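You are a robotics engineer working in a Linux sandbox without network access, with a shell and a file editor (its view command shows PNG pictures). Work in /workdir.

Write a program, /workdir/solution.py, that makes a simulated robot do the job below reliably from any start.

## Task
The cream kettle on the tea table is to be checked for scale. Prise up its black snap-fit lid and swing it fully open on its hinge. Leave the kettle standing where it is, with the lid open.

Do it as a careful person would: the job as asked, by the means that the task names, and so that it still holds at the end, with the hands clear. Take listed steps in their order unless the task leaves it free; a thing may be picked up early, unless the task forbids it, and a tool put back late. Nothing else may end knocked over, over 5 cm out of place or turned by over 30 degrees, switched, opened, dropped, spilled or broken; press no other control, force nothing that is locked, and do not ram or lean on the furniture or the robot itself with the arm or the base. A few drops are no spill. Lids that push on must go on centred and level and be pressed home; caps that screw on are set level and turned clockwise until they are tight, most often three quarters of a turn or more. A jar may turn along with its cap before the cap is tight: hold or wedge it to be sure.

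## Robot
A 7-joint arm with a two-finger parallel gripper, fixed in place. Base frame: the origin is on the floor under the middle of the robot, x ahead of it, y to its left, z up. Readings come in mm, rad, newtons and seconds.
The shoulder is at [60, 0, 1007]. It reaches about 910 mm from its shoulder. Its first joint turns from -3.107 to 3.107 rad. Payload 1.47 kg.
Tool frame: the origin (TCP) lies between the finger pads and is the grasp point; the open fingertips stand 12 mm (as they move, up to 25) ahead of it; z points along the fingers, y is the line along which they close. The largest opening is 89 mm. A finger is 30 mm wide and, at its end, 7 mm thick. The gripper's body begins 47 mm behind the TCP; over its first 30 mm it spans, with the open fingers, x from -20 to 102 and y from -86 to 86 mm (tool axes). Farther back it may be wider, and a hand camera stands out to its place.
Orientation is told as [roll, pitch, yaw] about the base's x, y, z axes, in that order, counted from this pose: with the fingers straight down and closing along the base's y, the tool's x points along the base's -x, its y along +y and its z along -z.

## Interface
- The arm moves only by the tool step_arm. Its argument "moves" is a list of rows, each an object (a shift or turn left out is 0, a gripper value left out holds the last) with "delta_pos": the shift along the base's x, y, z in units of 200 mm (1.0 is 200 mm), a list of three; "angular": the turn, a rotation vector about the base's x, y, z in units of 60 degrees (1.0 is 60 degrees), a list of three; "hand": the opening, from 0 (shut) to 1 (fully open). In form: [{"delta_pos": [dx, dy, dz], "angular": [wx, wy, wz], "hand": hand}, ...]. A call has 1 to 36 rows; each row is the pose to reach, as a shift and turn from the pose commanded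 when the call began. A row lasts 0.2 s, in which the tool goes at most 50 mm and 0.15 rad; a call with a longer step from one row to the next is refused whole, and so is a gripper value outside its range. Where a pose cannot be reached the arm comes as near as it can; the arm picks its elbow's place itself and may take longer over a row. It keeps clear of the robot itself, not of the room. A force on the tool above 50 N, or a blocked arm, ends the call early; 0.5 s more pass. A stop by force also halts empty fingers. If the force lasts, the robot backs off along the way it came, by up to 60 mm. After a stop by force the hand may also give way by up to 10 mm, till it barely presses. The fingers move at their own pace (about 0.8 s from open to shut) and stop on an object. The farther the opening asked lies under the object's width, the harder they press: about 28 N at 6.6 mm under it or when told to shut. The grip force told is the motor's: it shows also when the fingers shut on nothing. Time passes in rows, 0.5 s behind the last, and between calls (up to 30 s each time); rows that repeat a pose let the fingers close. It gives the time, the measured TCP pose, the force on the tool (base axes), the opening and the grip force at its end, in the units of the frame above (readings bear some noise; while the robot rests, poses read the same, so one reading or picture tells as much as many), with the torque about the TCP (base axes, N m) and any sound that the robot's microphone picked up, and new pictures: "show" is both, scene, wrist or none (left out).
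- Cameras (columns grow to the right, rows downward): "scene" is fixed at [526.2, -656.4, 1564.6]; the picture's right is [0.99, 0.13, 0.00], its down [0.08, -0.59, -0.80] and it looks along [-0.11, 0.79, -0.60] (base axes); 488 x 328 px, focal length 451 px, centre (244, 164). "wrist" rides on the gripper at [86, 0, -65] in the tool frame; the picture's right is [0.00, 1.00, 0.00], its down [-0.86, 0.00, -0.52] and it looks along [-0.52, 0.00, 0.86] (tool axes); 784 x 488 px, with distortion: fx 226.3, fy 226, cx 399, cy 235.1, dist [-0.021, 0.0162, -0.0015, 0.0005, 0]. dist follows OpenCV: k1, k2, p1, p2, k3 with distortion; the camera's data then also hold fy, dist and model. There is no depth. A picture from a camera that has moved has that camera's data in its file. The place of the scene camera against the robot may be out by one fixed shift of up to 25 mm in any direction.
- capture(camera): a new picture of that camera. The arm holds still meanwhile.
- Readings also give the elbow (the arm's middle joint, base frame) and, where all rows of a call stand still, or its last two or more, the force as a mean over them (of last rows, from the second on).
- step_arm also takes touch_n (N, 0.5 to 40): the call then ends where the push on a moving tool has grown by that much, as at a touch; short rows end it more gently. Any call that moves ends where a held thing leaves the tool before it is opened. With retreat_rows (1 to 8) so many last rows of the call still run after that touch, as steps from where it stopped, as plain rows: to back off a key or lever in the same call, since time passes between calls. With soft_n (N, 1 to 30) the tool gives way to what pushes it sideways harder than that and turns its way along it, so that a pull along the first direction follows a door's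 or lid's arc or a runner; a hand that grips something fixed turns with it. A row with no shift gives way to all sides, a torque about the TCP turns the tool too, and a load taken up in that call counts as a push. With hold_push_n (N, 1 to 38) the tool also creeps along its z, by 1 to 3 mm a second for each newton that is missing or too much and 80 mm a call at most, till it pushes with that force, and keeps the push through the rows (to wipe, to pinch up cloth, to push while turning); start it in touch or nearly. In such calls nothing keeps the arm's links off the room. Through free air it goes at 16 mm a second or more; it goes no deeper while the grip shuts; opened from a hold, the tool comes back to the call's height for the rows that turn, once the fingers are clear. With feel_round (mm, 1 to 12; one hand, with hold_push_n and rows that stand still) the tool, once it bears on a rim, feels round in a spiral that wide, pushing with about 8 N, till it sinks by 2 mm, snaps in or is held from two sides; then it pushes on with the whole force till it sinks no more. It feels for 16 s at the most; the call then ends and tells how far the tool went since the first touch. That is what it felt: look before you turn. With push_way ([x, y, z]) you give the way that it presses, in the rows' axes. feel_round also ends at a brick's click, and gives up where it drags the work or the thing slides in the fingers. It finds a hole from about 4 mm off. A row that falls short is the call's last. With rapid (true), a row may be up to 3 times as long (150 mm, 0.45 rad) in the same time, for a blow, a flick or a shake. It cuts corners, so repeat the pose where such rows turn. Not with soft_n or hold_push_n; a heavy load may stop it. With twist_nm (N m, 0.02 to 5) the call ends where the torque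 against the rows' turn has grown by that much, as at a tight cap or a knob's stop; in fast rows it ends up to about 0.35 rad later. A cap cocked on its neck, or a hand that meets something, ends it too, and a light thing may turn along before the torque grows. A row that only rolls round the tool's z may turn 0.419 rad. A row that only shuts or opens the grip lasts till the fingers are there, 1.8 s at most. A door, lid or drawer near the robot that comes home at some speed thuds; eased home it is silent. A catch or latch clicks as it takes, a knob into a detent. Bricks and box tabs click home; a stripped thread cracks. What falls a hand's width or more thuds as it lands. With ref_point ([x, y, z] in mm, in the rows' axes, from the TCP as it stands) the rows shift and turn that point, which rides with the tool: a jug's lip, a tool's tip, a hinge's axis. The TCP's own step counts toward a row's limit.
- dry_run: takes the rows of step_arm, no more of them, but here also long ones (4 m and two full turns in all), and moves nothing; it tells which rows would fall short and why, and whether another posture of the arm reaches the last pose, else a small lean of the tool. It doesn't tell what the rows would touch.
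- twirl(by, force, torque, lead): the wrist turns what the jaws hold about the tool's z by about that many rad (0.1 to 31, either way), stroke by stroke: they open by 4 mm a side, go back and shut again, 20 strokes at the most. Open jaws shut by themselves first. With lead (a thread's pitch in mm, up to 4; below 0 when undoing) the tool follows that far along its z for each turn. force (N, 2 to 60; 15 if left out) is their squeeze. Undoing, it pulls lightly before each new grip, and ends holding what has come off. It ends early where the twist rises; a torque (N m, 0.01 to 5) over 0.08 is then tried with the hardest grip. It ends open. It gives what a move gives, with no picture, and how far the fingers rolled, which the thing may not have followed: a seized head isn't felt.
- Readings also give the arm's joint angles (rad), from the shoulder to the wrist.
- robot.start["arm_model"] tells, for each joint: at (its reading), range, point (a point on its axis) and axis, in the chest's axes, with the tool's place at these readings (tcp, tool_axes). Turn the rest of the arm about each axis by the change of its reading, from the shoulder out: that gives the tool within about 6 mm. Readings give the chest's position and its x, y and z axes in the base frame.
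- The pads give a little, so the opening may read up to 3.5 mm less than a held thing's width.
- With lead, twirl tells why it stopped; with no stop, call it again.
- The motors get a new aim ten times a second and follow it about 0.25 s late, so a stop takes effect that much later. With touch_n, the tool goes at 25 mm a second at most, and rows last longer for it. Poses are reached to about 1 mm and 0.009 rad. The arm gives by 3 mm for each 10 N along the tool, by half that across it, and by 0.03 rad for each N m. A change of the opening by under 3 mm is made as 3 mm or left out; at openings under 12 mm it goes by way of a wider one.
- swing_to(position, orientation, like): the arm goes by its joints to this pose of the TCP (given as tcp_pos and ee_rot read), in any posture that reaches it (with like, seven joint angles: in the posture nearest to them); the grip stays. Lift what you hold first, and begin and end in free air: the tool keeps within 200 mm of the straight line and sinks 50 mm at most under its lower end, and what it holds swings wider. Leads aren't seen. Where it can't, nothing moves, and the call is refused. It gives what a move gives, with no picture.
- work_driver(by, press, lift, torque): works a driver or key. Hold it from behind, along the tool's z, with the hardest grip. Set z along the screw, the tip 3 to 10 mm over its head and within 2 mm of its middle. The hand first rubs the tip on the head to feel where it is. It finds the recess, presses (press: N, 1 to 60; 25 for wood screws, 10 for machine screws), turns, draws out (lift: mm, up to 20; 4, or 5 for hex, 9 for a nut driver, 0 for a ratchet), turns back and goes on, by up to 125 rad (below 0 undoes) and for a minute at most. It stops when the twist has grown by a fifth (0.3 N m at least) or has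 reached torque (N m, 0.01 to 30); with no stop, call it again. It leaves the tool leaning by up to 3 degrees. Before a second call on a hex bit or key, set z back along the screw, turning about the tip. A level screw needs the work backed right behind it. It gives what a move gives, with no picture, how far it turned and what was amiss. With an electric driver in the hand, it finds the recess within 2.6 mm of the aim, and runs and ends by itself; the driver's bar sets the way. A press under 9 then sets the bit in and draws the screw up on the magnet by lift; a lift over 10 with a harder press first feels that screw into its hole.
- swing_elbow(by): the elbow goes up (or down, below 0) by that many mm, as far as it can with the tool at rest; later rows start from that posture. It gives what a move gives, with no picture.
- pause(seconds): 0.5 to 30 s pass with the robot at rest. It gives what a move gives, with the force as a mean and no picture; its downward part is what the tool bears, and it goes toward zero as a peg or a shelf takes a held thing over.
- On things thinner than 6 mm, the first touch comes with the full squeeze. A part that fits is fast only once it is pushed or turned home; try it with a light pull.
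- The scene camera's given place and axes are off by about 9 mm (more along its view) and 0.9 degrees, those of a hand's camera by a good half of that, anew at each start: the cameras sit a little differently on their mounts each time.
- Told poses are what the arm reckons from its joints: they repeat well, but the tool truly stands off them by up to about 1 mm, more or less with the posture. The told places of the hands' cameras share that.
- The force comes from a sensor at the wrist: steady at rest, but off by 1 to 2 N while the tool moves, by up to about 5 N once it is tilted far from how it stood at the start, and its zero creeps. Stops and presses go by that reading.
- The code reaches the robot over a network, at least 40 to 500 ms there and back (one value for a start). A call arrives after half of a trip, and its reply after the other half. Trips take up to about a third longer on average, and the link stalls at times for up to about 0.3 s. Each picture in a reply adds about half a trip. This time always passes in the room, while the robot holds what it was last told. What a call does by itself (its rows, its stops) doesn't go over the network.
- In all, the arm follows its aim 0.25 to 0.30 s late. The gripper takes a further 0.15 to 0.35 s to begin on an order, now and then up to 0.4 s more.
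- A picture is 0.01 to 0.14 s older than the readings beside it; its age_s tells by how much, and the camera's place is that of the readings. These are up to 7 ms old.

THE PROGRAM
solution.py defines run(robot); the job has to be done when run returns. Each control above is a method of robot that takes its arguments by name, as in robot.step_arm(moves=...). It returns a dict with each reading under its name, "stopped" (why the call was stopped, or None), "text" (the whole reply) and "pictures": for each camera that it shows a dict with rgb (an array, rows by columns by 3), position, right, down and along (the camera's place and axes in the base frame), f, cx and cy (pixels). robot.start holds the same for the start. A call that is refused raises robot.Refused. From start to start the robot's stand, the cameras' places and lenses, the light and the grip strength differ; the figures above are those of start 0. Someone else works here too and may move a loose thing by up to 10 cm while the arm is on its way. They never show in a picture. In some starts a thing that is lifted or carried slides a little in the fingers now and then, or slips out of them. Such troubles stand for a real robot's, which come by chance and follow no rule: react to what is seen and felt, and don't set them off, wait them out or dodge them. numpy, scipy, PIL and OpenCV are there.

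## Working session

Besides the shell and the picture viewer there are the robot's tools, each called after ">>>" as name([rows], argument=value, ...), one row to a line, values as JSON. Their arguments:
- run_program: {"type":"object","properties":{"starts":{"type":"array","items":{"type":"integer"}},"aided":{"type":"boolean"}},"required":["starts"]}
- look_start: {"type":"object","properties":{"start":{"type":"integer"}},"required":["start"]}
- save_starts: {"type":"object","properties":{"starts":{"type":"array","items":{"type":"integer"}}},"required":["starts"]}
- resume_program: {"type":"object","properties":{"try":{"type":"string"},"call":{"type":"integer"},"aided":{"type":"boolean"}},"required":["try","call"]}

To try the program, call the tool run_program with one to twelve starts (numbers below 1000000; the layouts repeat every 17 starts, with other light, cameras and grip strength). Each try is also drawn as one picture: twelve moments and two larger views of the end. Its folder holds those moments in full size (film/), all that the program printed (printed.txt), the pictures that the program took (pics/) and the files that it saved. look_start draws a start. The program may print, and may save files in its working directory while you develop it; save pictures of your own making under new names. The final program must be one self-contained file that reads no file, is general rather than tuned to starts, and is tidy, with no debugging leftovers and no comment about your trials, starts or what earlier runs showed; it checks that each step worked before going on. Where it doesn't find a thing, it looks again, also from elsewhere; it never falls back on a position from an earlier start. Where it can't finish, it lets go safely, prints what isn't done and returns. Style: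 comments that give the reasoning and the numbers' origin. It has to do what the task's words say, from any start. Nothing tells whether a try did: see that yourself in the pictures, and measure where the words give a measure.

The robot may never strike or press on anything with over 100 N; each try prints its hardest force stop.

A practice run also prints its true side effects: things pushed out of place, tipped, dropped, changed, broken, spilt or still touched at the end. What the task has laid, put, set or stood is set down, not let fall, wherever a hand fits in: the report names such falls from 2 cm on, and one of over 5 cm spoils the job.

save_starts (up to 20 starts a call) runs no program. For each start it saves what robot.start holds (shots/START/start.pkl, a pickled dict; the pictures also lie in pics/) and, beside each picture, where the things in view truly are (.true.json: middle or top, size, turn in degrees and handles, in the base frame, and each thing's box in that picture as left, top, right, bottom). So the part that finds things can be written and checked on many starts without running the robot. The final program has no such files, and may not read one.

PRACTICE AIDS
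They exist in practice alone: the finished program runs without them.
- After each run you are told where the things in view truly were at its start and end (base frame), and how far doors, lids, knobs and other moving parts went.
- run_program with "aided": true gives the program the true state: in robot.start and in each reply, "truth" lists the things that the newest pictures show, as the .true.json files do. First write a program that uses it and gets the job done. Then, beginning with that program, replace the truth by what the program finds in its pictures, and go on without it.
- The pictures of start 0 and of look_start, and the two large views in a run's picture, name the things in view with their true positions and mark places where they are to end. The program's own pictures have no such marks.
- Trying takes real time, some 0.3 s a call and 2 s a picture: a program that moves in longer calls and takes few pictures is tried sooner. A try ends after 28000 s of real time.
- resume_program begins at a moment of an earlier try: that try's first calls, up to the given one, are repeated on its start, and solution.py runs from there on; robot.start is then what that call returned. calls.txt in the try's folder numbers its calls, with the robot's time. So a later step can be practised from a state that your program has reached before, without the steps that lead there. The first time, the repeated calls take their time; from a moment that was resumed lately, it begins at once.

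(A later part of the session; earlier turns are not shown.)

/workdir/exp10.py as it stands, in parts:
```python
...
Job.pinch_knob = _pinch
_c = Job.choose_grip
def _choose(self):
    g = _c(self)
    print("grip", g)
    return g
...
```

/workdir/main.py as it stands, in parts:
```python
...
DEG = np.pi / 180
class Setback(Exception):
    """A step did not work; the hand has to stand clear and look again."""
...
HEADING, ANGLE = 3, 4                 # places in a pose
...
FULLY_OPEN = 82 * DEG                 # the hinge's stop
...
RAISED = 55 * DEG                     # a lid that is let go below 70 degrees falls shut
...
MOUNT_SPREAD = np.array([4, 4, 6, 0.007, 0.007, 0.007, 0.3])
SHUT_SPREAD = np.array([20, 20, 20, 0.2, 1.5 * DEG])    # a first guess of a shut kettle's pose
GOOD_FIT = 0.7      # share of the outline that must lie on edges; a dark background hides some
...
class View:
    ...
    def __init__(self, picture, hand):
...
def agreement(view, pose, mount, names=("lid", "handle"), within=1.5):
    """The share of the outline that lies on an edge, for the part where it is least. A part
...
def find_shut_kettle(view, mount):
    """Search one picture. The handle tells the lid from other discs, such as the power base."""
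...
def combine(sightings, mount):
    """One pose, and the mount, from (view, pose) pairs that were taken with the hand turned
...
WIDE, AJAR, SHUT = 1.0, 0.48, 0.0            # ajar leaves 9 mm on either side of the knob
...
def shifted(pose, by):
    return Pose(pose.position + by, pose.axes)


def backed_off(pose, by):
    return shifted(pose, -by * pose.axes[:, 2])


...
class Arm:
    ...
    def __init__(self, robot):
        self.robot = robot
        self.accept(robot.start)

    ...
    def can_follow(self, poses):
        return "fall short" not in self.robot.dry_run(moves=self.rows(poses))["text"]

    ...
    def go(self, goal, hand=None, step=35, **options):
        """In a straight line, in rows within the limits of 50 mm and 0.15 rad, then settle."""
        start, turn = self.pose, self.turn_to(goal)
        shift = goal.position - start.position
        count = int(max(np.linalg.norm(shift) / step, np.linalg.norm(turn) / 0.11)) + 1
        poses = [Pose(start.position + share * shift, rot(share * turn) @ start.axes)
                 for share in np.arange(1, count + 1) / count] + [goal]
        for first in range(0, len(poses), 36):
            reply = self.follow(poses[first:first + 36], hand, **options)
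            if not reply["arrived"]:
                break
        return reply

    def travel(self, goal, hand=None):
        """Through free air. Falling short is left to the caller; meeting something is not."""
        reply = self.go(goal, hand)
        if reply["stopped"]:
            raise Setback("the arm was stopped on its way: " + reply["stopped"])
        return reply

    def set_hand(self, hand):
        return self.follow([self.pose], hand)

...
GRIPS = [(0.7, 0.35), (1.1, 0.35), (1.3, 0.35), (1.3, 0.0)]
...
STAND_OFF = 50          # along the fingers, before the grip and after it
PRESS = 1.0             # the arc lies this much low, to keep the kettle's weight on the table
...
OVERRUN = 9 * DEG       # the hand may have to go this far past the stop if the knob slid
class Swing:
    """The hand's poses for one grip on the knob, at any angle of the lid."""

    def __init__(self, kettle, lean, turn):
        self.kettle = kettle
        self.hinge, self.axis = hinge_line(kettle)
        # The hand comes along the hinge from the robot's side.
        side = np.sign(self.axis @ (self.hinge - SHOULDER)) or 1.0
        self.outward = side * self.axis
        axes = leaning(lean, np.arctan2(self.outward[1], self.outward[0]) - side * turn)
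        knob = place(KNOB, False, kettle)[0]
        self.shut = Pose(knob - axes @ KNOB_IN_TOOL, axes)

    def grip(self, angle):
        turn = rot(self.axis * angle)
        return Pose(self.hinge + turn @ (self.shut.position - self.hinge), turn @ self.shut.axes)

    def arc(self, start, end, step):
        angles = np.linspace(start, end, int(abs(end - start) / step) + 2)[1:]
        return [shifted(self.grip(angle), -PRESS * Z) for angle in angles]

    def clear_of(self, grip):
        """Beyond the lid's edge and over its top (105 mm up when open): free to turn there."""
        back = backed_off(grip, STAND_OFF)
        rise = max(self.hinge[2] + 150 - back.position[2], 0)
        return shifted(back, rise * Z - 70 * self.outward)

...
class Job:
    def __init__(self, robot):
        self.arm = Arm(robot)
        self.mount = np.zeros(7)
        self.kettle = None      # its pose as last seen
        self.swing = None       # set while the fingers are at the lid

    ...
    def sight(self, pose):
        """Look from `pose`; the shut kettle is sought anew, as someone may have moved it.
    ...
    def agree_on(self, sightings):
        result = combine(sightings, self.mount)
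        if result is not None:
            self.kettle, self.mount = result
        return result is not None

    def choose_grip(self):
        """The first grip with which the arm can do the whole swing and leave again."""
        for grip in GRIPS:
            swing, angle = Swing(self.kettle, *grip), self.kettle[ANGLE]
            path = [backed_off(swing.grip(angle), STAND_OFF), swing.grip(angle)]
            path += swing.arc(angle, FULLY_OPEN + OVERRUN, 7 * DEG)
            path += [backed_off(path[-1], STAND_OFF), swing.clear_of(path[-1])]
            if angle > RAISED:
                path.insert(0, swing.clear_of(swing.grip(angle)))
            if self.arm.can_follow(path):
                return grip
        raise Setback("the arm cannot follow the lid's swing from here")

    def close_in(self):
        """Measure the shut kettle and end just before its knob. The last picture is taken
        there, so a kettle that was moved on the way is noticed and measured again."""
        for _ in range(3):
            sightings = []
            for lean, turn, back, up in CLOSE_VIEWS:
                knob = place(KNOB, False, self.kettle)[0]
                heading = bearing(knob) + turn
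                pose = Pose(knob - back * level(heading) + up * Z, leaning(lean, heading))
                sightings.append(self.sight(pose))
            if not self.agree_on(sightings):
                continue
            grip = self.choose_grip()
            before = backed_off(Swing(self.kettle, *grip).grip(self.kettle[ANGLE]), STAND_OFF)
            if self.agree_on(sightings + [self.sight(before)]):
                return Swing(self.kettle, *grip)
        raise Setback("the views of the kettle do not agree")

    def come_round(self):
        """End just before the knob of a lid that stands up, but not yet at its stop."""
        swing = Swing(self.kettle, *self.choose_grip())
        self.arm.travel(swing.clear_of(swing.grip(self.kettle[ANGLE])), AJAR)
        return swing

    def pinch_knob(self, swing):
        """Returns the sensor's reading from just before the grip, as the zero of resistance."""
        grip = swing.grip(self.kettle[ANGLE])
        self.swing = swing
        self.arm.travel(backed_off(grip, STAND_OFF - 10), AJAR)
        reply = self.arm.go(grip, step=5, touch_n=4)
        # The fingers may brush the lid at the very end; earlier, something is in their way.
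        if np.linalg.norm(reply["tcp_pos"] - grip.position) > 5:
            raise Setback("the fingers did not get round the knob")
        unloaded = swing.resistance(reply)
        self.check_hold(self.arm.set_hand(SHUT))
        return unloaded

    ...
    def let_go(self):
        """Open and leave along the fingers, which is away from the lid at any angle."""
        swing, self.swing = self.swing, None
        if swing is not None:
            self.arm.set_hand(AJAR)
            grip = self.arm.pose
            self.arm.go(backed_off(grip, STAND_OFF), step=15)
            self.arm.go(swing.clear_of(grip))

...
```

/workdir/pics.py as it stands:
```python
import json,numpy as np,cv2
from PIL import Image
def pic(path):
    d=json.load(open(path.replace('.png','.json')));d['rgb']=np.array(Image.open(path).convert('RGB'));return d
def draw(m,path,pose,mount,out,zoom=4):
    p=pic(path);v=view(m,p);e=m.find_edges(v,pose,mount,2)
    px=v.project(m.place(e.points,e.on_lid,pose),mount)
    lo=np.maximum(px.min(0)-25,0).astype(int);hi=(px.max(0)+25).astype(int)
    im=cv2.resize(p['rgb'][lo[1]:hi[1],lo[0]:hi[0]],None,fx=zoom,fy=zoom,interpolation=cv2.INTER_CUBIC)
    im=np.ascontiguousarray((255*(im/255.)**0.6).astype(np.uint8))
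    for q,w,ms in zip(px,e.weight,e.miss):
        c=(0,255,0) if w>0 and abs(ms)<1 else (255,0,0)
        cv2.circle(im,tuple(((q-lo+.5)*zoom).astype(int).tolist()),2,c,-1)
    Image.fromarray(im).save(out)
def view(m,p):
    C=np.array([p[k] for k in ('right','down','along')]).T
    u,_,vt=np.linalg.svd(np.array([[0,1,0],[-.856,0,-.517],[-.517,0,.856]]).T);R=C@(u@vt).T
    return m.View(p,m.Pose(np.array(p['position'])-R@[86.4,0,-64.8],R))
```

>>> run_program(starts=[30,33,34,37,40,41,42,43,44,45,46,47])

```text
start 30: the program ran to its end; ended at 73 s after 34 calls; force stops 0; side effects: kettle was pushed out of place; picture: runs/019_start30/film.png
truly, at the start (base frame, mm): kettle lid middle [650.0, -214.0, 999.0], turned to -0.0 degrees (shut 0.0, open 82.0)
truly, at the end (base frame, mm): kettle lid middle [707.0, -271.0, 1056.0], turned to 82.0 degrees (shut 0.0, open 82.0); kettle middle [695.0, -253.0, 898.0], turned -59.0 degrees; kettle switch middle [625.0, -323.0, 822.0], turned to 0.0 degrees (shut 0.0, open 14.0); mug middle [750.0, -450.0, 847.0], turned -60.0 degrees; lunch box lid middle [787.0, -81.0, 867.0], turned to -0.0 degrees (shut 0.0, open 105.0)
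truly, parts that move: kettle lid turns from 0 (shut) to 82 (open) degrees: -0 at the start, -0 to 82 on the way, 82 at the end; kettle switch turns from 0 (shut) to 14 (open) degrees: -0 at the start, -0 to -0 on the way, 0 at the end; lunch box lid turns from 0 (shut) to 105 (open) degrees: -0 at the start, -0 to -0 on the way, -0 at the end; tea table left drawer slides from 0 (shut) to 336 (open) mm: 0 at the start, 0 to 0 on the way, 0 at the end
EMULATED shove t+ 93 at stage 0
sight [ 681. -222. 1012.] [121.  -1.]
sight [ 685. -222. 1006.] [120.  -0.]
sight [ 685. -229. 1008.] [120.  -1.]
grip (1.3, 0.35)
sight [ 677. -226. 1002.] [120.  -0.]
The lid stands open, seen at 82.4 degrees.

start 33: the program ran to its end; ended at 88 s after 38 calls; force stops 0; side effects: none; picture: runs/019_start33/film.png
truly, at the start (base frame, mm): kettle lid middle [601.0, -164.0, 999.0], turned to -0.0 degrees (shut 0.0, open 82.0)
truly, at the end (base frame, mm): kettle lid middle [562.0, -225.0, 1056.0], turned to 82.0 degrees (shut 0.0, open 82.0); kettle middle [570.0, -205.0, 898.0], turned -113.0 degrees; kettle switch middle [472.0, -189.0, 822.0], turned to 0.0 degrees (shut 0.0, open 14.0); lunch box lid middle [737.0, -31.0, 867.0], turned to -0.0 degrees (shut 0.0, open 105.0)
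truly, parts that move: kettle lid turns from 0 (shut) to 82 (open) degrees: -0 at the start, -0 to 82 on the way, 82 at the end; lunch box lid turns from 0 (shut) to 105 (open) degrees: -0 at the start, -0 to -0 on the way, -0 at the end; kettle switch turns from 0 (shut) to 14 (open) degrees: -0 at the start, -0 to -0 on the way, 0 at the end; tea table left drawer slides from 0 (shut) to 336 (open) mm: 0 at the start, 0 to 0 on the way, 0 at the end
EMULATED shove t- 78 at stage 0
sight [ 594. -175. 1002.] [66. -0.]
sight [ 593. -173.  996.] [66.  0.]
sight [ 590. -183. 1000.] [66. -1.]
sight [ 593. -176. 1002.] [66.  0.]
sight [ 593. -172.  995.] [66.  1.]
sight [ 590. -183.  999.] [66. -1.]
grip (0.7, 0.35)
sight [ 584. -176.  998.] [66.  0.]
The lid stands open, seen at 81.9 degrees.

start 34: the program ran to its end; ended at 252 s after 150 calls; force stops 0; side effects: kettle was pushed out of place; picture: runs/019_start34/film.png
truly, at the start (base frame, mm): kettle lid middle [651.0, -113.0, 999.0], turned to -0.0 degrees (shut 0.0, open 82.0)
truly, at the end (base frame, mm): kettle lid middle [674.0, -140.0, 1002.0], turned to 2.9 degrees (shut 0.0, open 82.0)
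truly, parts that move: kettle lid turns from 0 (shut) to 82 (open) degrees: -0 at the start, -0 to 54.8 on the way, 2.9 at the end; kettle switch turns from 0 (shut) to 14 (open) degrees: -0 at the start, -0 to -0 on the way, 0 at the end; lunch box lid turns from 0 (shut) to 105 (open) degrees: -0 at the start, -0 to -0 on the way, -0 at the end; tea table left drawer slides from 0 (shut) to 336 (open) mm: 0 at the start, 0 to 0 on the way, 0 at the end
sight [ 661. -107.  998.] [90.  1.]
EMULATED shove t+ 88 at stage 1
sight [ 681. -129.  994.] [126.   1.]
sight [ 683. -140.  997.] [126.  -1.]
sight [ 683. -131. 1001.] [126.   0.]
sight [ 681. -129.  995.] [126.   1.]
sight [ 683. -140.  998.] [126.  -1.]
grip (1.3, 0.35)
sight [ 671. -134. 1003.] [126.  -1.]
Letting go: the swing was cut short: out of reach
Not open yet: the lid is not up
sight [ 673. -135. 1001.] [127.   1.]
sight [ 674. -136.  999.] [127.   1.]
sight [ 675. -137.  997.] [127.   2.]
grip (1.3, 0.35)
sight [ 668. -135. 1006.] [127.   2.]
Letting go: the swing was cut short: out of reach
Not open yet: the lid is not up
sight [ 672. -136. 1002.] [127.   0.]
sight [ 674. -136. 1000.] [127.   1.]
sight [ 674. -138.  997.] [128.   2.]
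grip (1.3, 0.35)
sight [ 668. -136. 1004.] [128.   2.]
Letting go: the swing was cut short: out of reach
Not open yet: the lid is not up
sight [ 671. -137. 1002.] [128.   0.]
sight [ 673. -137.  999.] [128.   1.]
sight [ 674. -138.  997.] [128.   2.]
grip (1.3, 0.35)
sight [ 667. -136. 1006.] [129.   2.]
sight [ 669. -134. 1007.] [128.   1.]
sight [ 673. -135. 1003.] [128.   2.]
sight [ 673. -137. 1001.] [128.   2.]
Not open yet: the arm cannot follow the lid's swing from here
sight [ 669. -136. 1007.] [128.   1.]
sight [ 672. -137. 1005.] [128.   1.]
sight [ 673. -136. 1002.] [128.   2.]
grip (1.3, 0.35)
sight [ 668. -136. 1005.] [129.   2.]
sight [ 669. -135. 1005.] [128.   1.]
sight [ 673. -135. 1002.] [128.   2.]
sight [ 673. -137. 1000.] [128.   2.]
Not open yet: the arm cannot follow the lid's swing from here
Not done: the kettle's lid is not known to be fully open (the arm cannot follow the lid's swing from here).

start 37: the program ran to its end; ended at 87 s after 38 calls; force stops 0; side effects: none; picture: runs/019_start37/film.png
truly, at the start (base frame, mm): kettle lid middle [651.0, -114.0, 999.0], turned to -0.0 degrees (shut 0.0, open 82.0)
truly, at the end (base frame, mm): kettle lid middle [695.0, -163.0, 1056.0], turned to 81.9 degrees (shut 0.0, open 82.0); kettle middle [696.0, -141.0, 898.0], turned -96.0 degrees; kettle switch middle [598.0, -155.0, 822.0], turned to 0.0 degrees (shut 0.0, open 14.0); lunch box lid middle [805.0, 25.0, 867.0], turned to -0.0 degrees (shut 0.0, open 105.0); mug middle [750.0, -350.0, 847.0], turned -60.0 degrees; lunch box middle [807.0, 26.0, 822.0], turned -73.0 degrees
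truly, parts that move: kettle lid turns from 0 (shut) to 82 (open) degrees: -0 at the start, -0 to 82 on the way, 81.9 at the end; kettle switch turns from 0 (shut) to 14 (open) degrees: -0 at the start, -0 to -0 on the way, 0 at the end; lunch box lid turns from 0 (shut) to 105 (open) degrees: -0 at the start, -0 to -0 on the way, -0 at the end; tea table left drawer slides from 0 (shut) to 336 (open) mm: 0 at the start, 0 to 0 on the way, 0 at the end
sight [ 653. -107.  999.] [91.  1.]
EMULATED shove x 48 at stage 1
sight [ 702. -105.  999.] [84.  0.]
sight [ 704. -110. 1000.] [84. -0.]
sight [ 703. -106. 1000.] [84.  0.]
sight [ 702. -105.  997.] [84.  1.]
sight [ 704. -110.  999.] [84. -0.]
grip (0.7, 0.35)
sight [ 700. -109.  997.] [84.  0.]
The lid stands open, seen at 82.3 degrees.

start 40: the program ran to its end; ended at 86 s after 38 calls; force stops 0; side effects: kettle was pushed out of place; picture: runs/019_start40/film.png
truly, at the start (base frame, mm): kettle lid middle [651.0, -113.0, 999.0], turned to -0.0 degrees (shut 0.0, open 82.0); kettle switch middle [553.0, -165.0, 822.0], turned to -0.0 degrees (shut 0.0, open 14.0); kettle middle [650.0, -141.0, 898.0], turned -90.0 degrees
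truly, at the end (base frame, mm): kettle lid middle [686.0, -229.0, 1056.0], turned to 81.8 degrees (shut 0.0, open 82.0); kettle middle [689.0, -207.0, 898.0], turned -100.0 degrees; kettle switch middle [590.0, -215.0, 822.0], turned to 0.0 degrees (shut 0.0, open 14.0); mug middle [750.0, -350.0, 847.0], turned -60.0 degrees; lunch box lid middle [787.0, 20.0, 867.0], turned to -0.0 degrees (shut 0.0, open 105.0)
truly, parts that move: kettle lid turns from 0 (shut) to 82 (open) degrees: -0 at the start, -0 to 82 on the way, 81.8 at the end; kettle switch turns from 0 (shut) to 14 (open) degrees: -0 at the start, -0 to -0 on the way, 0 at the end; lunch box lid turns from 0 (shut) to 105 (open) degrees: -0 at the start, -0 to -0 on the way, -0 at the end; tea table left drawer slides from 0 (shut) to 336 (open) mm: 0 at the start, 0 to 0 on the way, 0 at the end
sight [ 643. -109.  996.] [91.  1.]
sight [ 644. -112.  999.] [90.  1.]
EMULATED shove y 80 at stage 2
sight [ 691. -170.  998.] [81.  1.]
sight [ 688. -174.  995.] [81.  1.]
sight [ 688. -177.  999.] [80.  1.]
sight [ 692. -171.  997.] [81.  1.]
grip (0.7, 0.35)
sight [ 694. -177.  998.] [81.  0.]
The lid stands open, seen at 82.5 degrees.

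start 41: the program ran to its end; ended at 77 s after 39 calls; force stops 0; side effects: none; picture: runs/019_start41/film.png
truly, at the start (base frame, mm): kettle lid middle [650.0, -214.0, 999.0], turned to -0.0 degrees (shut 0.0, open 82.0)
truly, at the end (base frame, mm): kettle lid middle [688.0, -262.0, 1056.0], turned to 82.0 degrees (shut 0.0, open 82.0); kettle middle [689.0, -240.0, 898.0], turned -96.0 degrees; kettle switch middle [591.0, -255.0, 822.0], turned to 0.0 degrees (shut 0.0, open 14.0); lunch box lid middle [800.0, -76.0, 867.0], turned to -0.0 degrees (shut 0.0, open 105.0); mug middle [750.0, -450.0, 847.0], turned -60.0 degrees; lunch box middle [803.0, -76.0, 822.0], turned -75.0 degrees
truly, parts that move: kettle lid turns from 0 (shut) to 82 (open) degrees: -0 at the start, -0 to 82 on the way, 82 at the end; kettle switch turns from 0 (shut) to 14 (open) degrees: -0 at the start, -0 to -0 on the way, 0 at the end; lunch box lid turns from 0 (shut) to 105 (open) degrees: -0 at the start, -0 to -0 on the way, -0 at the end; tea table left drawer slides from 0 (shut) to 336 (open) mm: 0 at the start, 0 to 0 on the way, 0 at the end
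sight [ 656. -207.  993.] [91.  1.]
sight [ 652. -207.  991.] [90.  1.]
EMULATED shove x 43 at stage 2
sight [ 697. -210.  992.] [85.  1.]
sight [ 698. -206.  993.] [85.  1.]
sight [ 695. -205.  991.] [84.  1.]
sight [ 697. -210.  993.] [85.  0.]
grip (0.7, 0.35)
sight [ 693. -208.  998.] [84.  0.]
The lid stands open, seen at 82.4 degrees.

start 42: the program ran to its end; ended at 81 s after 38 calls; force stops 0; side effects: kettle was pushed out of place; picture: runs/019_start42/film.png
truly, at the start (base frame, mm): kettle lid middle [601.0, -164.0, 999.0], turned to -0.0 degrees (shut 0.0, open 82.0)
truly, at the end (base frame, mm): kettle lid middle [662.0, -208.0, 1056.0], turned to 81.8 degrees (shut 0.0, open 82.0); kettle middle [667.0, -187.0, 898.0], turned -104.0 degrees; kettle switch middle [568.0, -186.0, 822.0], turned to 0.0 degrees (shut 0.0, open 14.0); lunch box lid middle [768.0, -20.0, 867.0], turned to -0.0 degrees (shut 0.0, open 105.0); mug middle [700.0, -400.0, 847.0], turned -60.0 degrees; lunch box middle [770.0, -19.0, 822.0], turned -65.0 degrees
truly, parts that move: kettle lid turns from 0 (shut) to 82 (open) degrees: -0 at the start, -0 to 82 on the way, 81.8 at the end; kettle switch turns from 0 (shut) to 14 (open) degrees: -0 at the start, -0 to -0 on the way, 0 at the end; lunch box lid turns from 0 (shut) to 105 (open) degrees: -0 at the start, -0 to -0 on the way, -0 at the end; tea table left drawer slides from 0 (shut) to 336 (open) mm: 0 at the start, 0 to 0 on the way, 0 at the end
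sight [ 597. -155.  998.] [90.  1.]
EMULATED shove x 81 at stage 1
sight [ 670. -154. 1000.] [75.  1.]
sight [ 678. -152. 1000.] [75.  1.]
sight [ 673. -150.  999.] [75.  1.]
sight [ 671. -153. 1000.] [74.  1.]
sight [ 678. -152. 1000.] [75.  1.]
grip (0.7, 0.35)
sight [ 675. -156.  998.] [75. -0.]
The lid stands open, seen at 82.5 degrees.

start 43: the program ran to its end; ended at 89 s after 41 calls; force stops 0; side effects: none; picture: runs/019_start43/film.png
truly, at the start (base frame, mm): kettle lid middle [651.0, -114.0, 999.0], turned to -0.0 degrees (shut 0.0, open 82.0)
truly, at the end (base frame, mm): kettle lid middle [619.0, -175.0, 1056.0], turned to 82.0 degrees (shut 0.0, open 82.0); kettle middle [626.0, -154.0, 898.0], turned -111.0 degrees; kettle switch middle [528.0, -142.0, 822.0], turned to 0.0 degrees (shut 0.0, open 14.0); lunch box lid middle [787.0, 19.0, 867.0], turned to -0.0 degrees (shut 0.0, open 105.0); mug middle [750.0, -350.0, 847.0], turned -60.0 degrees
truly, parts that move: kettle lid turns from 0 (shut) to 82 (open) degrees: -0 at the start, -0 to 82 on the way, 82 at the end; kettle switch turns from 0 (shut) to 14 (open) degrees: -0 at the start, -0 to -0 on the way, 0 at the end; lunch box lid turns from 0 (shut) to 105 (open) degrees: -0 at the start, -0 to -0 on the way, -0 at the end; tea table left drawer slides from 0 (shut) to 336 (open) mm: 0 at the start, 0 to 0 on the way, 0 at the end
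sight [ 647. -113. 1001.] [91.  0.]
sight [ 649. -113. 1002.] [91.  0.]
sight [ 648. -111. 1002.] [90. -1.]
grip (0.7, 0.35)
EMULATED shove t- 53 at stage 3
sight [ 638. -127.  997.] [69.  0.]
sight [ 637. -127.  997.] [69.  0.]
sight [ 638. -126.  998.] [69. -0.]
sight [ 638. -126.  997.] [69. -0.]
grip (0.7, 0.35)
sight [ 638. -127.  997.] [69.  0.]
The lid stands open, seen at 82.6 degrees.

start 44: the program ran to its end; ended at 66 s after 32 calls; force stops 0; side effects: none; picture: runs/019_start44/film.png
truly, at the start (base frame, mm): kettle lid middle [650.0, -214.0, 999.0], turned to -0.0 degrees (shut 0.0, open 82.0)
truly, at the end (base frame, mm): kettle lid middle [679.0, -259.0, 1056.0], turned to 82.0 degrees (shut 0.0, open 82.0); kettle middle [681.0, -238.0, 898.0], turned -96.0 degrees; kettle switch middle [582.0, -251.0, 822.0], turned to 0.0 degrees (shut 0.0, open 14.0); lunch box lid middle [797.0, -78.0, 867.0], turned to -0.0 degrees (shut 0.0, open 105.0); mug middle [750.0, -450.0, 847.0], turned -60.0 degrees; lunch box middle [799.0, -77.0, 822.0], turned -77.0 degrees
truly, parts that move: kettle lid turns from 0 (shut) to 82 (open) degrees: -0 at the start, -0 to 82 on the way, 82 at the end; kettle switch turns from 0 (shut) to 14 (open) degrees: -0 at the start, -0 to -0 on the way, 0 at the end; tea table left drawer slides from 0 (shut) to 336 (open) mm: 0 at the start, 0 to 0 on the way, 0 at the end; lunch box lid turns from 0 (shut) to 105 (open) degrees: -0 at the start, -0 to -0 on the way, -0 at the end
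EMULATED shove x 41 at stage 0
sight [ 680. -201.  997.] [84.  1.]
sight [ 680. -203.  999.] [83.  0.]
sight [ 685. -202.  998.] [83.  1.]
grip (0.7, 0.35)
sight [ 683. -206.  996.] [83. -0.]
The lid stands open, seen at 82.5 degrees.

start 45: the program ran to its end; ended at 108 s after 56 calls; force stops 0; side effects: kettle was pushed out of place; picture: runs/019_start45/film.png
truly, at the start (base frame, mm): kettle lid middle [601.0, -163.0, 999.0], turned to -0.0 degrees (shut 0.0, open 82.0)
truly, at the end (base frame, mm): kettle lid middle [683.0, -215.0, 1056.0], turned to 82.0 degrees (shut 0.0, open 82.0); kettle middle [688.0, -194.0, 898.0], turned -104.0 degrees; kettle switch middle [588.0, -195.0, 822.0], turned to 0.0 degrees (shut 0.0, open 14.0); lunch box lid middle [773.0, -12.0, 867.0], turned to -0.0 degrees (shut 0.0, open 105.0); mug middle [700.0, -400.0, 847.0], turned -60.0 degrees; lunch box middle [776.0, -10.0, 822.0], turned -64.0 degrees; flask cup middle [980.0, -170.0, 1032.0], turned -90.0 degrees
truly, parts that move: kettle lid turns from 0 (shut) to 82 (open) degrees: -0 at the start, -0 to 82 on the way, 82 at the end; kettle switch turns from 0 (shut) to 14 (open) degrees: -0 at the start, -0 to -0 on the way, 0 at the end; lunch box lid turns from 0 (shut) to 105 (open) degrees: -0 at the start, -0 to -0 on the way, -0 at the end; tea table left drawer slides from 0 (shut) to 336 (open) mm: 0 at the start, 0 to 0 on the way, 0 at the end
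sight [ 600. -162.  998.] [90. -0.]
sight [ 600. -161.  997.] [90. -0.]
sight [ 600. -161.  997.] [90. -1.]
grip (0.7, 0.35)
sight [ 600. -161.  997.] [90. -1.]
EMULATED shove x 97 at stage 4
Letting go: the knob is not in the fingers
Not open yet: the lid is not up
sight [ 695. -164.  998.] [76. -0.]
sight [ 695. -164.  996.] [76.  0.]
sight [ 695. -164.  998.] [76. -0.]
grip (0.7, 0.35)
sight [ 694. -163.  999.] [76. -1.]
The lid stands open, seen at 82.6 degrees.

start 46: the program ran to its end; ended at 115 s after 58 calls; force stops 0; side effects: kettle was pushed out of place; picture: runs/019_start46/film.png
truly, at the start (base frame, mm): kettle lid middle [651.0, -114.0, 999.0], turned to -0.0 degrees (shut 0.0, open 82.0)
truly, at the end (base frame, mm): kettle lid middle [592.0, -182.0, 1056.0], turned to 82.0 degrees (shut 0.0, open 82.0); kettle middle [606.0, -165.0, 898.0], turned -132.0 degrees; kettle switch middle [518.0, -119.0, 822.0], turned to 0.0 degrees (shut 0.0, open 14.0); lunch box lid middle [787.0, 19.0, 867.0], turned to -0.0 degrees (shut 0.0, open 105.0); lunch box middle [790.0, 20.0, 821.0], turned -82.0 degrees
truly, parts that move: kettle lid turns from 0 (shut) to 82 (open) degrees: -0 at the start, -0 to 82 on the way, 82 at the end; kettle switch turns from 0 (shut) to 14 (open) degrees: -0 at the start, -0 to -0 on the way, 0 at the end; lunch box lid turns from 0 (shut) to 105 (open) degrees: -0 at the start, -0 to -0 on the way, -0 at the end; tea table left drawer slides from 0 (shut) to 336 (open) mm: 0 at the start, 0 to 0 on the way, 0 at the end
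sight [ 644. -112. 1010.] [90.  0.]
sight [ 652. -111. 1011.] [90. -1.]
sight [ 647. -108. 1010.] [90.  1.]
grip (0.7, 0.35)
sight [ 651. -110.  998.] [90.  0.]
EMULATED shove t- 99 at stage 4
Letting go: the knob is not in the fingers
Not open yet: the lid is not up
sight [ 628. -141.  999.] [48.  0.]
sight [ 629. -141.  998.] [48.  0.]
sight [ 629. -141.  999.] [48. -1.]
grip (0.7, 0.35)
sight [ 628. -143.  996.] [48.  1.]
The lid stands open, seen at 82.2 degrees.

start 47: the program ran to its end; ended at 81 s after 38 calls; force stops 0; side effects: kettle was pushed out of place; picture: runs/019_start47/film.png
truly, at the start (base frame, mm): kettle lid middle [650.0, -214.0, 999.0], turned to -0.0 degrees (shut 0.0, open 82.0)
truly, at the end (base frame, mm): kettle lid middle [713.0, -266.0, 1056.0], turned to 81.8 degrees (shut 0.0, open 82.0); kettle middle [716.0, -244.0, 898.0], turned -99.0 degrees; kettle switch middle [617.0, -253.0, 822.0], turned to 0.0 degrees (shut 0.0, open 14.0); lunch box lid middle [812.0, -69.0, 867.0], turned to -0.0 degrees (shut 0.0, open 105.0); mug middle [750.0, -450.0, 847.0], turned -60.0 degrees; lunch box middle [815.0, -68.0, 822.0], turned -70.0 degrees
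truly, parts that move: kettle lid turns from 0 (shut) to 82 (open) degrees: -0 at the start, -0 to 82 on the way, 81.8 at the end; kettle switch turns from 0 (shut) to 14 (open) degrees: -0 at the start, -0 to -0 on the way, 0 at the end; lunch box lid turns from 0 (shut) to 105 (open) degrees: -0 at the start, -0 to -0 on the way, -0 at the end; tea table left drawer slides from 0 (shut) to 336 (open) mm: 0 at the start, 0 to 0 on the way, 0 at the end
sight [ 655. -210.  995.] [91. -0.]
sight [ 651. -210.  992.] [90.  0.]
EMULATED shove x 71 at stage 2
sight [ 723. -217.  993.] [82. -0.]
sight [ 726. -213.  994.] [81.  0.]
sight [ 723. -212.  991.] [81.  0.]
sight [ 724. -217.  994.] [81. -1.]
grip (0.7, 0.35)
sight [ 721. -214.  998.] [81. -0.]
The lid stands open, seen at 82.2 degrees.
```

```bash
cd /workdir && python3 - <<'EOF'
s=open('main.py').read()
s=s.replace("SHUT_SPREAD = np.array([20, 20, 20, 0.2, 1.5 * DEG])    # a first guess of a shut kettle's pose",
"# How far off a first guess of the pose may be. A lid that fell shut rests 3 degrees up.\nSHUT_SPREAD = np.array([20, 20, 20, 0.2, 3 * DEG])")
old=s[s.index("    def choose_grip(self):"):s.index("    def close_in(self):")]
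s=s.replace(old,'''    def plan_swing(self):
        """With the first grip from which the arm can do the whole swing and leave again."""
        for grip in self.grips:
            swing, angle = Swing(self.kettle, grip), self.kettle[ANGLE]
            path = [backed_off(swing.hand(angle), STAND_OFF), swing.hand(angle)]
            path += swing.arc(angle, FULLY_OPEN + OVERRUN, 4 * DEG)
            path += [backed_off(path[-1], STAND_OFF), swing.clear_of(path[-1])]
            if angle > RAISED:
                path.insert(0, swing.clear_of(swing.hand(angle)))
            if self.arm.can_follow(path):
                return swing
        raise Setback("the arm cannot follow the lid's swing from here")

''')
s=s.replace('''            grip = self.choose_grip()
            before = backed_off(Swing(self.kettle, *grip).grip(self.kettle[ANGLE]), STAND_OFF)
            if self.agree_on(sightings + [self.sight(before)]):
                return Swing(self.kettle, *grip)
''','''            before = backed_off(self.plan_swing().hand(self.kettle[ANGLE]), STAND_OFF)
            if self.agree_on(sightings + [self.sight(before)]):
                return self.plan_swing()
''')
s=s.replace('''        swing = Swing(self.kettle, *self.choose_grip())
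        self.arm.travel(swing.clear_of(swing.grip(self.kettle[ANGLE])), AJAR)''','''        swing = self.plan_swing()
        self.arm.travel(swing.clear_of(swing.hand(self.kettle[ANGLE])), AJAR)''')
s=s.replace('"""End just before the knob of a lid that stands up, but not yet at its stop."""','"""Come to the knob\'s side of a lid that stands up, but not yet at its stop."""')
s=s.replace('''    def __init__(self, kettle, lean, turn):
        self.kettle = kettle
''','''    def __init__(self, kettle, grip):
        self.kettle, self.grip = kettle, grip
        lean, turn = grip
''')
s=s.replace("    def grip(self, angle):\n","    def hand(self, angle):\n")
s=s.replace("return [shifted(self.grip(angle), -PRESS * Z)","return [shifted(self.hand(angle), -PRESS * Z)")
s=s.replace('''    def clear_of(self, grip):''','''    def clear_of(self, hand):''').replace("back = backed_off(grip, STAND_OFF)\n        rise","back = backed_off(hand, STAND_OFF)\n        rise")
s=s.replace('''        grip = swing.grip(self.kettle[ANGLE])
        self.swing = swing
        self.arm.travel(backed_off(grip, STAND_OFF - 10), AJAR)
        reply = self.arm.go(grip, step=5, touch_n=4)''','''        at_knob = swing.hand(self.kettle[ANGLE])
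        self.swing = swing
        self.arm.travel(backed_off(at_knob, STAND_OFF - 10), AJAR)
        reply = self.arm.go(at_knob, step=5, touch_n=4)''')
s=s.replace('reply["tcp_pos"] - grip.position','reply["tcp_pos"] - at_knob.position')
s=s.replace('''            grip = self.arm.pose
            self.arm.go(backed_off(grip, STAND_OFF), step=15)
            self.arm.go(swing.clear_of(grip))''','''            at_knob = self.arm.pose
            self.arm.go(backed_off(at_knob, STAND_OFF), step=15)
            self.arm.go(swing.clear_of(at_knob))''')
s=s.replace('''        if not reply["arrived"]:
            raise Setback("the swing was cut short: " + (reply["stopped"] or "out of reach"))
''','''        if reply["stopped"]:
            raise Setback("the swing was stopped: " + reply["stopped"])
        if not reply["arrived"]:
            self.grips.sort(key=lambda grip: grip == self.swing.grip)     # the others first
            raise Setback("the swing went out of reach")
''')
s=s.replace('''        self.mount = np.zeros(7)
''','''        self.grips = list(GRIPS)
        self.mount = np.zeros(7)
''')
open('main.py','w').write(s)
e=open('exp10.py').read()
e=e.replace("Job.choose_grip","Job.plan_swing").replace('print("grip", g)','print("grip", g.grip)')
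open('exp10.py','w').write(e)
EOF
grep -n "\.grip\b\|grip(" main.py; python3 -m pyflakes main.py; (cat main.py exp10.py; echo 'SEED=0; STAGES=[0,1,2,3,4]; KINDS=["x","x","y","t+","t-"]') > solution.py
```

```text
452:        self.kettle, self.grip = kettle, grip
592:            self.grips.sort(key=lambda grip: grip == self.swing.grip)     # the others first
python3.13: No module named pyflakes
```

>>> run_program(starts=[34,30])

```text
start 34: the program ran to its end; ended at 214 s after 134 calls; force stops 0; side effects: kettle was pushed out of place; picture: runs/020_start34/film.png
truly, at the start (base frame, mm): kettle lid middle [651.0, -113.0, 999.0], turned to -0.0 degrees (shut 0.0, open 82.0)
truly, at the end (base frame, mm): kettle lid middle [704.0, -177.0, 1056.0], turned to 82.0 degrees (shut 0.0, open 82.0); kettle middle [691.0, -159.0, 898.0], turned -54.0 degrees; kettle switch middle [627.0, -236.0, 822.0], turned to 0.0 degrees (shut 0.0, open 14.0); mug middle [750.0, -350.0, 847.0], turned -60.0 degrees; lunch box lid middle [787.0, 20.0, 867.0], turned to -0.0 degrees (shut 0.0, open 105.0)
truly, parts that move: kettle lid turns from 0 (shut) to 82 (open) degrees: -0 at the start, -0 to 82 on the way, 82 at the end; kettle switch turns from 0 (shut) to 14 (open) degrees: -0 at the start, -0 to -0 on the way, 0 at the end; lunch box lid turns from 0 (shut) to 105 (open) degrees: -0 at the start, -0 to -0 on the way, -0 at the end; tea table left drawer slides from 0 (shut) to 336 (open) mm: 0 at the start, 0 to 0 on the way, 0 at the end
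sight [ 660. -107.  998.] [91.  2.]
EMULATED shove t+ 88 at stage 1
sight [ 681. -128.  994.] [125.   1.]
sight [ 683. -138.  998.] [125.  -2.]
sight [ 683. -131. 1001.] [126.   0.]
sight [ 681. -128.  994.] [125.   1.]
sight [ 683. -138.  998.] [125.  -2.]
grip (1.3, 0.35)
sight [ 671. -132. 1002.] [125.  -1.]
grip (1.3, 0.35)
Letting go: the swing went out of reach
Not open yet: the lid is not up
sight [ 672. -133. 1001.] [126.   1.]
sight [ 673. -134.  998.] [126.   2.]
sight [ 675. -135.  996.] [126.   4.]
grip (1.3, 0.0)
sight [ 670. -137. 1004.] [127.   4.]
sight [ 670. -133. 1007.] [126.   2.]
sight [ 675. -134. 1003.] [126.   3.]
sight [ 675. -135. 1002.] [126.   3.]
grip (1.3, 0.0)
sight [ 670. -137. 1003.] [127.   4.]
sight [ 670. -133. 1006.] [126.   2.]
sight [ 674. -134. 1002.] [126.   2.]
sight [ 675. -134. 1001.] [126.   3.]
grip (1.3, 0.0)
sight [ 671. -136. 1003.] [127.   4.]
Not open yet: the views of the kettle do not agree
sight [ 671. -133. 1005.] [126.   1.]
sight [ 674. -134. 1002.] [126.   2.]
sight [ 675. -135. 1000.] [126.   3.]
grip (1.3, 0.0)
sight [ 670. -137. 1004.] [127.   4.]
sight [ 671. -133. 1006.] [126.   2.]
sight [ 675. -134. 1002.] [126.   3.]
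sight [ 675. -134. 1002.] [126.   3.]
grip (1.3, 0.0)
sight [ 670. -136. 1003.] [127.   3.]
sight [ 670. -133. 1006.] [126.   1.]
sight [ 674. -134. 1003.] [126.   2.]
sight [ 674. -135. 1001.] [126.   3.]
grip (1.3, 0.0)
sight [ 670. -137. 1005.] [127.   3.]
grip (1.3, 0.0)
The lid stands open, seen at 82.4 degrees.

start 30: the program ran to its end; ended at 75 s after 37 calls; force stops 0; side effects: kettle was pushed out of place; picture: runs/020_start30/film.png
truly, at the start (base frame, mm): kettle lid middle [650.0, -214.0, 999.0], turned to -0.0 degrees (shut 0.0, open 82.0)
truly, at the end (base frame, mm): kettle lid middle [707.0, -271.0, 1056.0], turned to 81.8 degrees (shut 0.0, open 82.0); kettle middle [695.0, -253.0, 898.0], turned -59.0 degrees; kettle switch middle [625.0, -323.0, 822.0], turned to 0.0 degrees (shut 0.0, open 14.0); mug middle [750.0, -450.0, 847.0], turned -60.0 degrees; lunch box lid middle [787.0, -81.0, 867.0], turned to -0.0 degrees (shut 0.0, open 105.0)
truly, parts that move: kettle lid turns from 0 (shut) to 82 (open) degrees: -0 at the start, -0 to 82 on the way, 81.8 at the end; kettle switch turns from 0 (shut) to 14 (open) degrees: -0 at the start, -0 to -0 on the way, 0 at the end; lunch box lid turns from 0 (shut) to 105 (open) degrees: -0 at the start, -0 to -0 on the way, -0 at the end; tea table left drawer slides from 0 (shut) to 336 (open) mm: 0 at the start, 0 to 0 on the way, 0 at the end
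EMULATED shove t+ 93 at stage 0
sight [ 682. -222. 1012.] [120.  -1.]
sight [ 685. -221. 1006.] [120.  -0.]
sight [ 685. -229. 1009.] [120.  -2.]
grip (1.3, 0.35)
sight [ 678. -225. 1001.] [120.  -1.]
grip (1.3, 0.35)
The lid stands open, seen at 82.3 degrees.
```

```bash
cd /workdir && ls runs/020_start34/pics | grep wrist.png | tr '\n' ' '; cat > t14.py <<'EOF'
import main as m,glob,sys
from main import *
from pics import *
np.set_printoptions(precision=3,suppress=True,linewidth=190)
m.GOOD_FIT=0.3
z=np.zeros(7);rows=[]
d=sys.argv[1]
for k in map(int,sys.argv[2:]):
    F=sorted(glob.glob(d+'/pics/*_wrist.png'))[k:k+4]
    sg=[]
    for f in F:
        v=view(m,pic(f));sg.append((v,find_shut_kettle(v,z)))
    pose,mount=combine(sg,z)
    print(F[0],pose,mount,[('%.2f %.2f'%(agreement(v,pose,mount,['lid']),agreement(v,pose,mount,['handle']))) for v,_ in sg])
    draw(m,F[-1],pose,mount,'v/e1.png',zoom=5)
EOF
python3 t14.py runs/020_start34 11 15 19
```

```text
000_wrist.png 005_wrist.png 007_wrist.png 020_wrist.png 023_wrist.png 025_wrist.png 028_wrist.png 030_wrist.png 036_wrist.png 053_wrist.png 055_wrist.png 062_wrist.png 064_wrist.png 067_wrist.png 069_wrist.png 075_wrist.png 078_wrist.png 080_wrist.png 083_wrist.png 088_wrist.png 091_wrist.png 093_wrist.png 096_wrist.png 101_wrist.png 107_wrist.png 109_wrist.png 112_wrist.png 115_wrist.png 120_wrist.png 123_wrist.png 125_wrist.png 127_wrist.png 133_wrist.png 135_wrist.png 138_wrist.png 140_wrist.png 146_wrist.png 162_wrist.png runs/020_start34/pics/062_wrist.png [ 674.582 -134.462 1002.36     2.195    0.048] [-0.286  5.148 -6.964 -0.008  0.011  0.004 -0.18 ] ['1.00 1.00', '0.81 1.00', '1.00 1.00', '0.95 1.00']
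runs/020_start34/pics/075_wrist.png [ 674.708 -134.562  998.891    2.193    0.062] [-0.291  4.451 -4.141 -0.013  0.011  0.006 -0.148] ['0.63 1.00', '0.89 1.00', '1.00 1.00', '0.95 1.00']
runs/020_start34/pics/088_wrist.png [ 674.735 -134.814  998.753    2.195    0.066] [-0.146  4.262 -4.257 -0.014  0.01   0.005 -0.139] ['0.69 1.00', '0.91 1.00', '1.00 1.00', '0.95 1.00']
```

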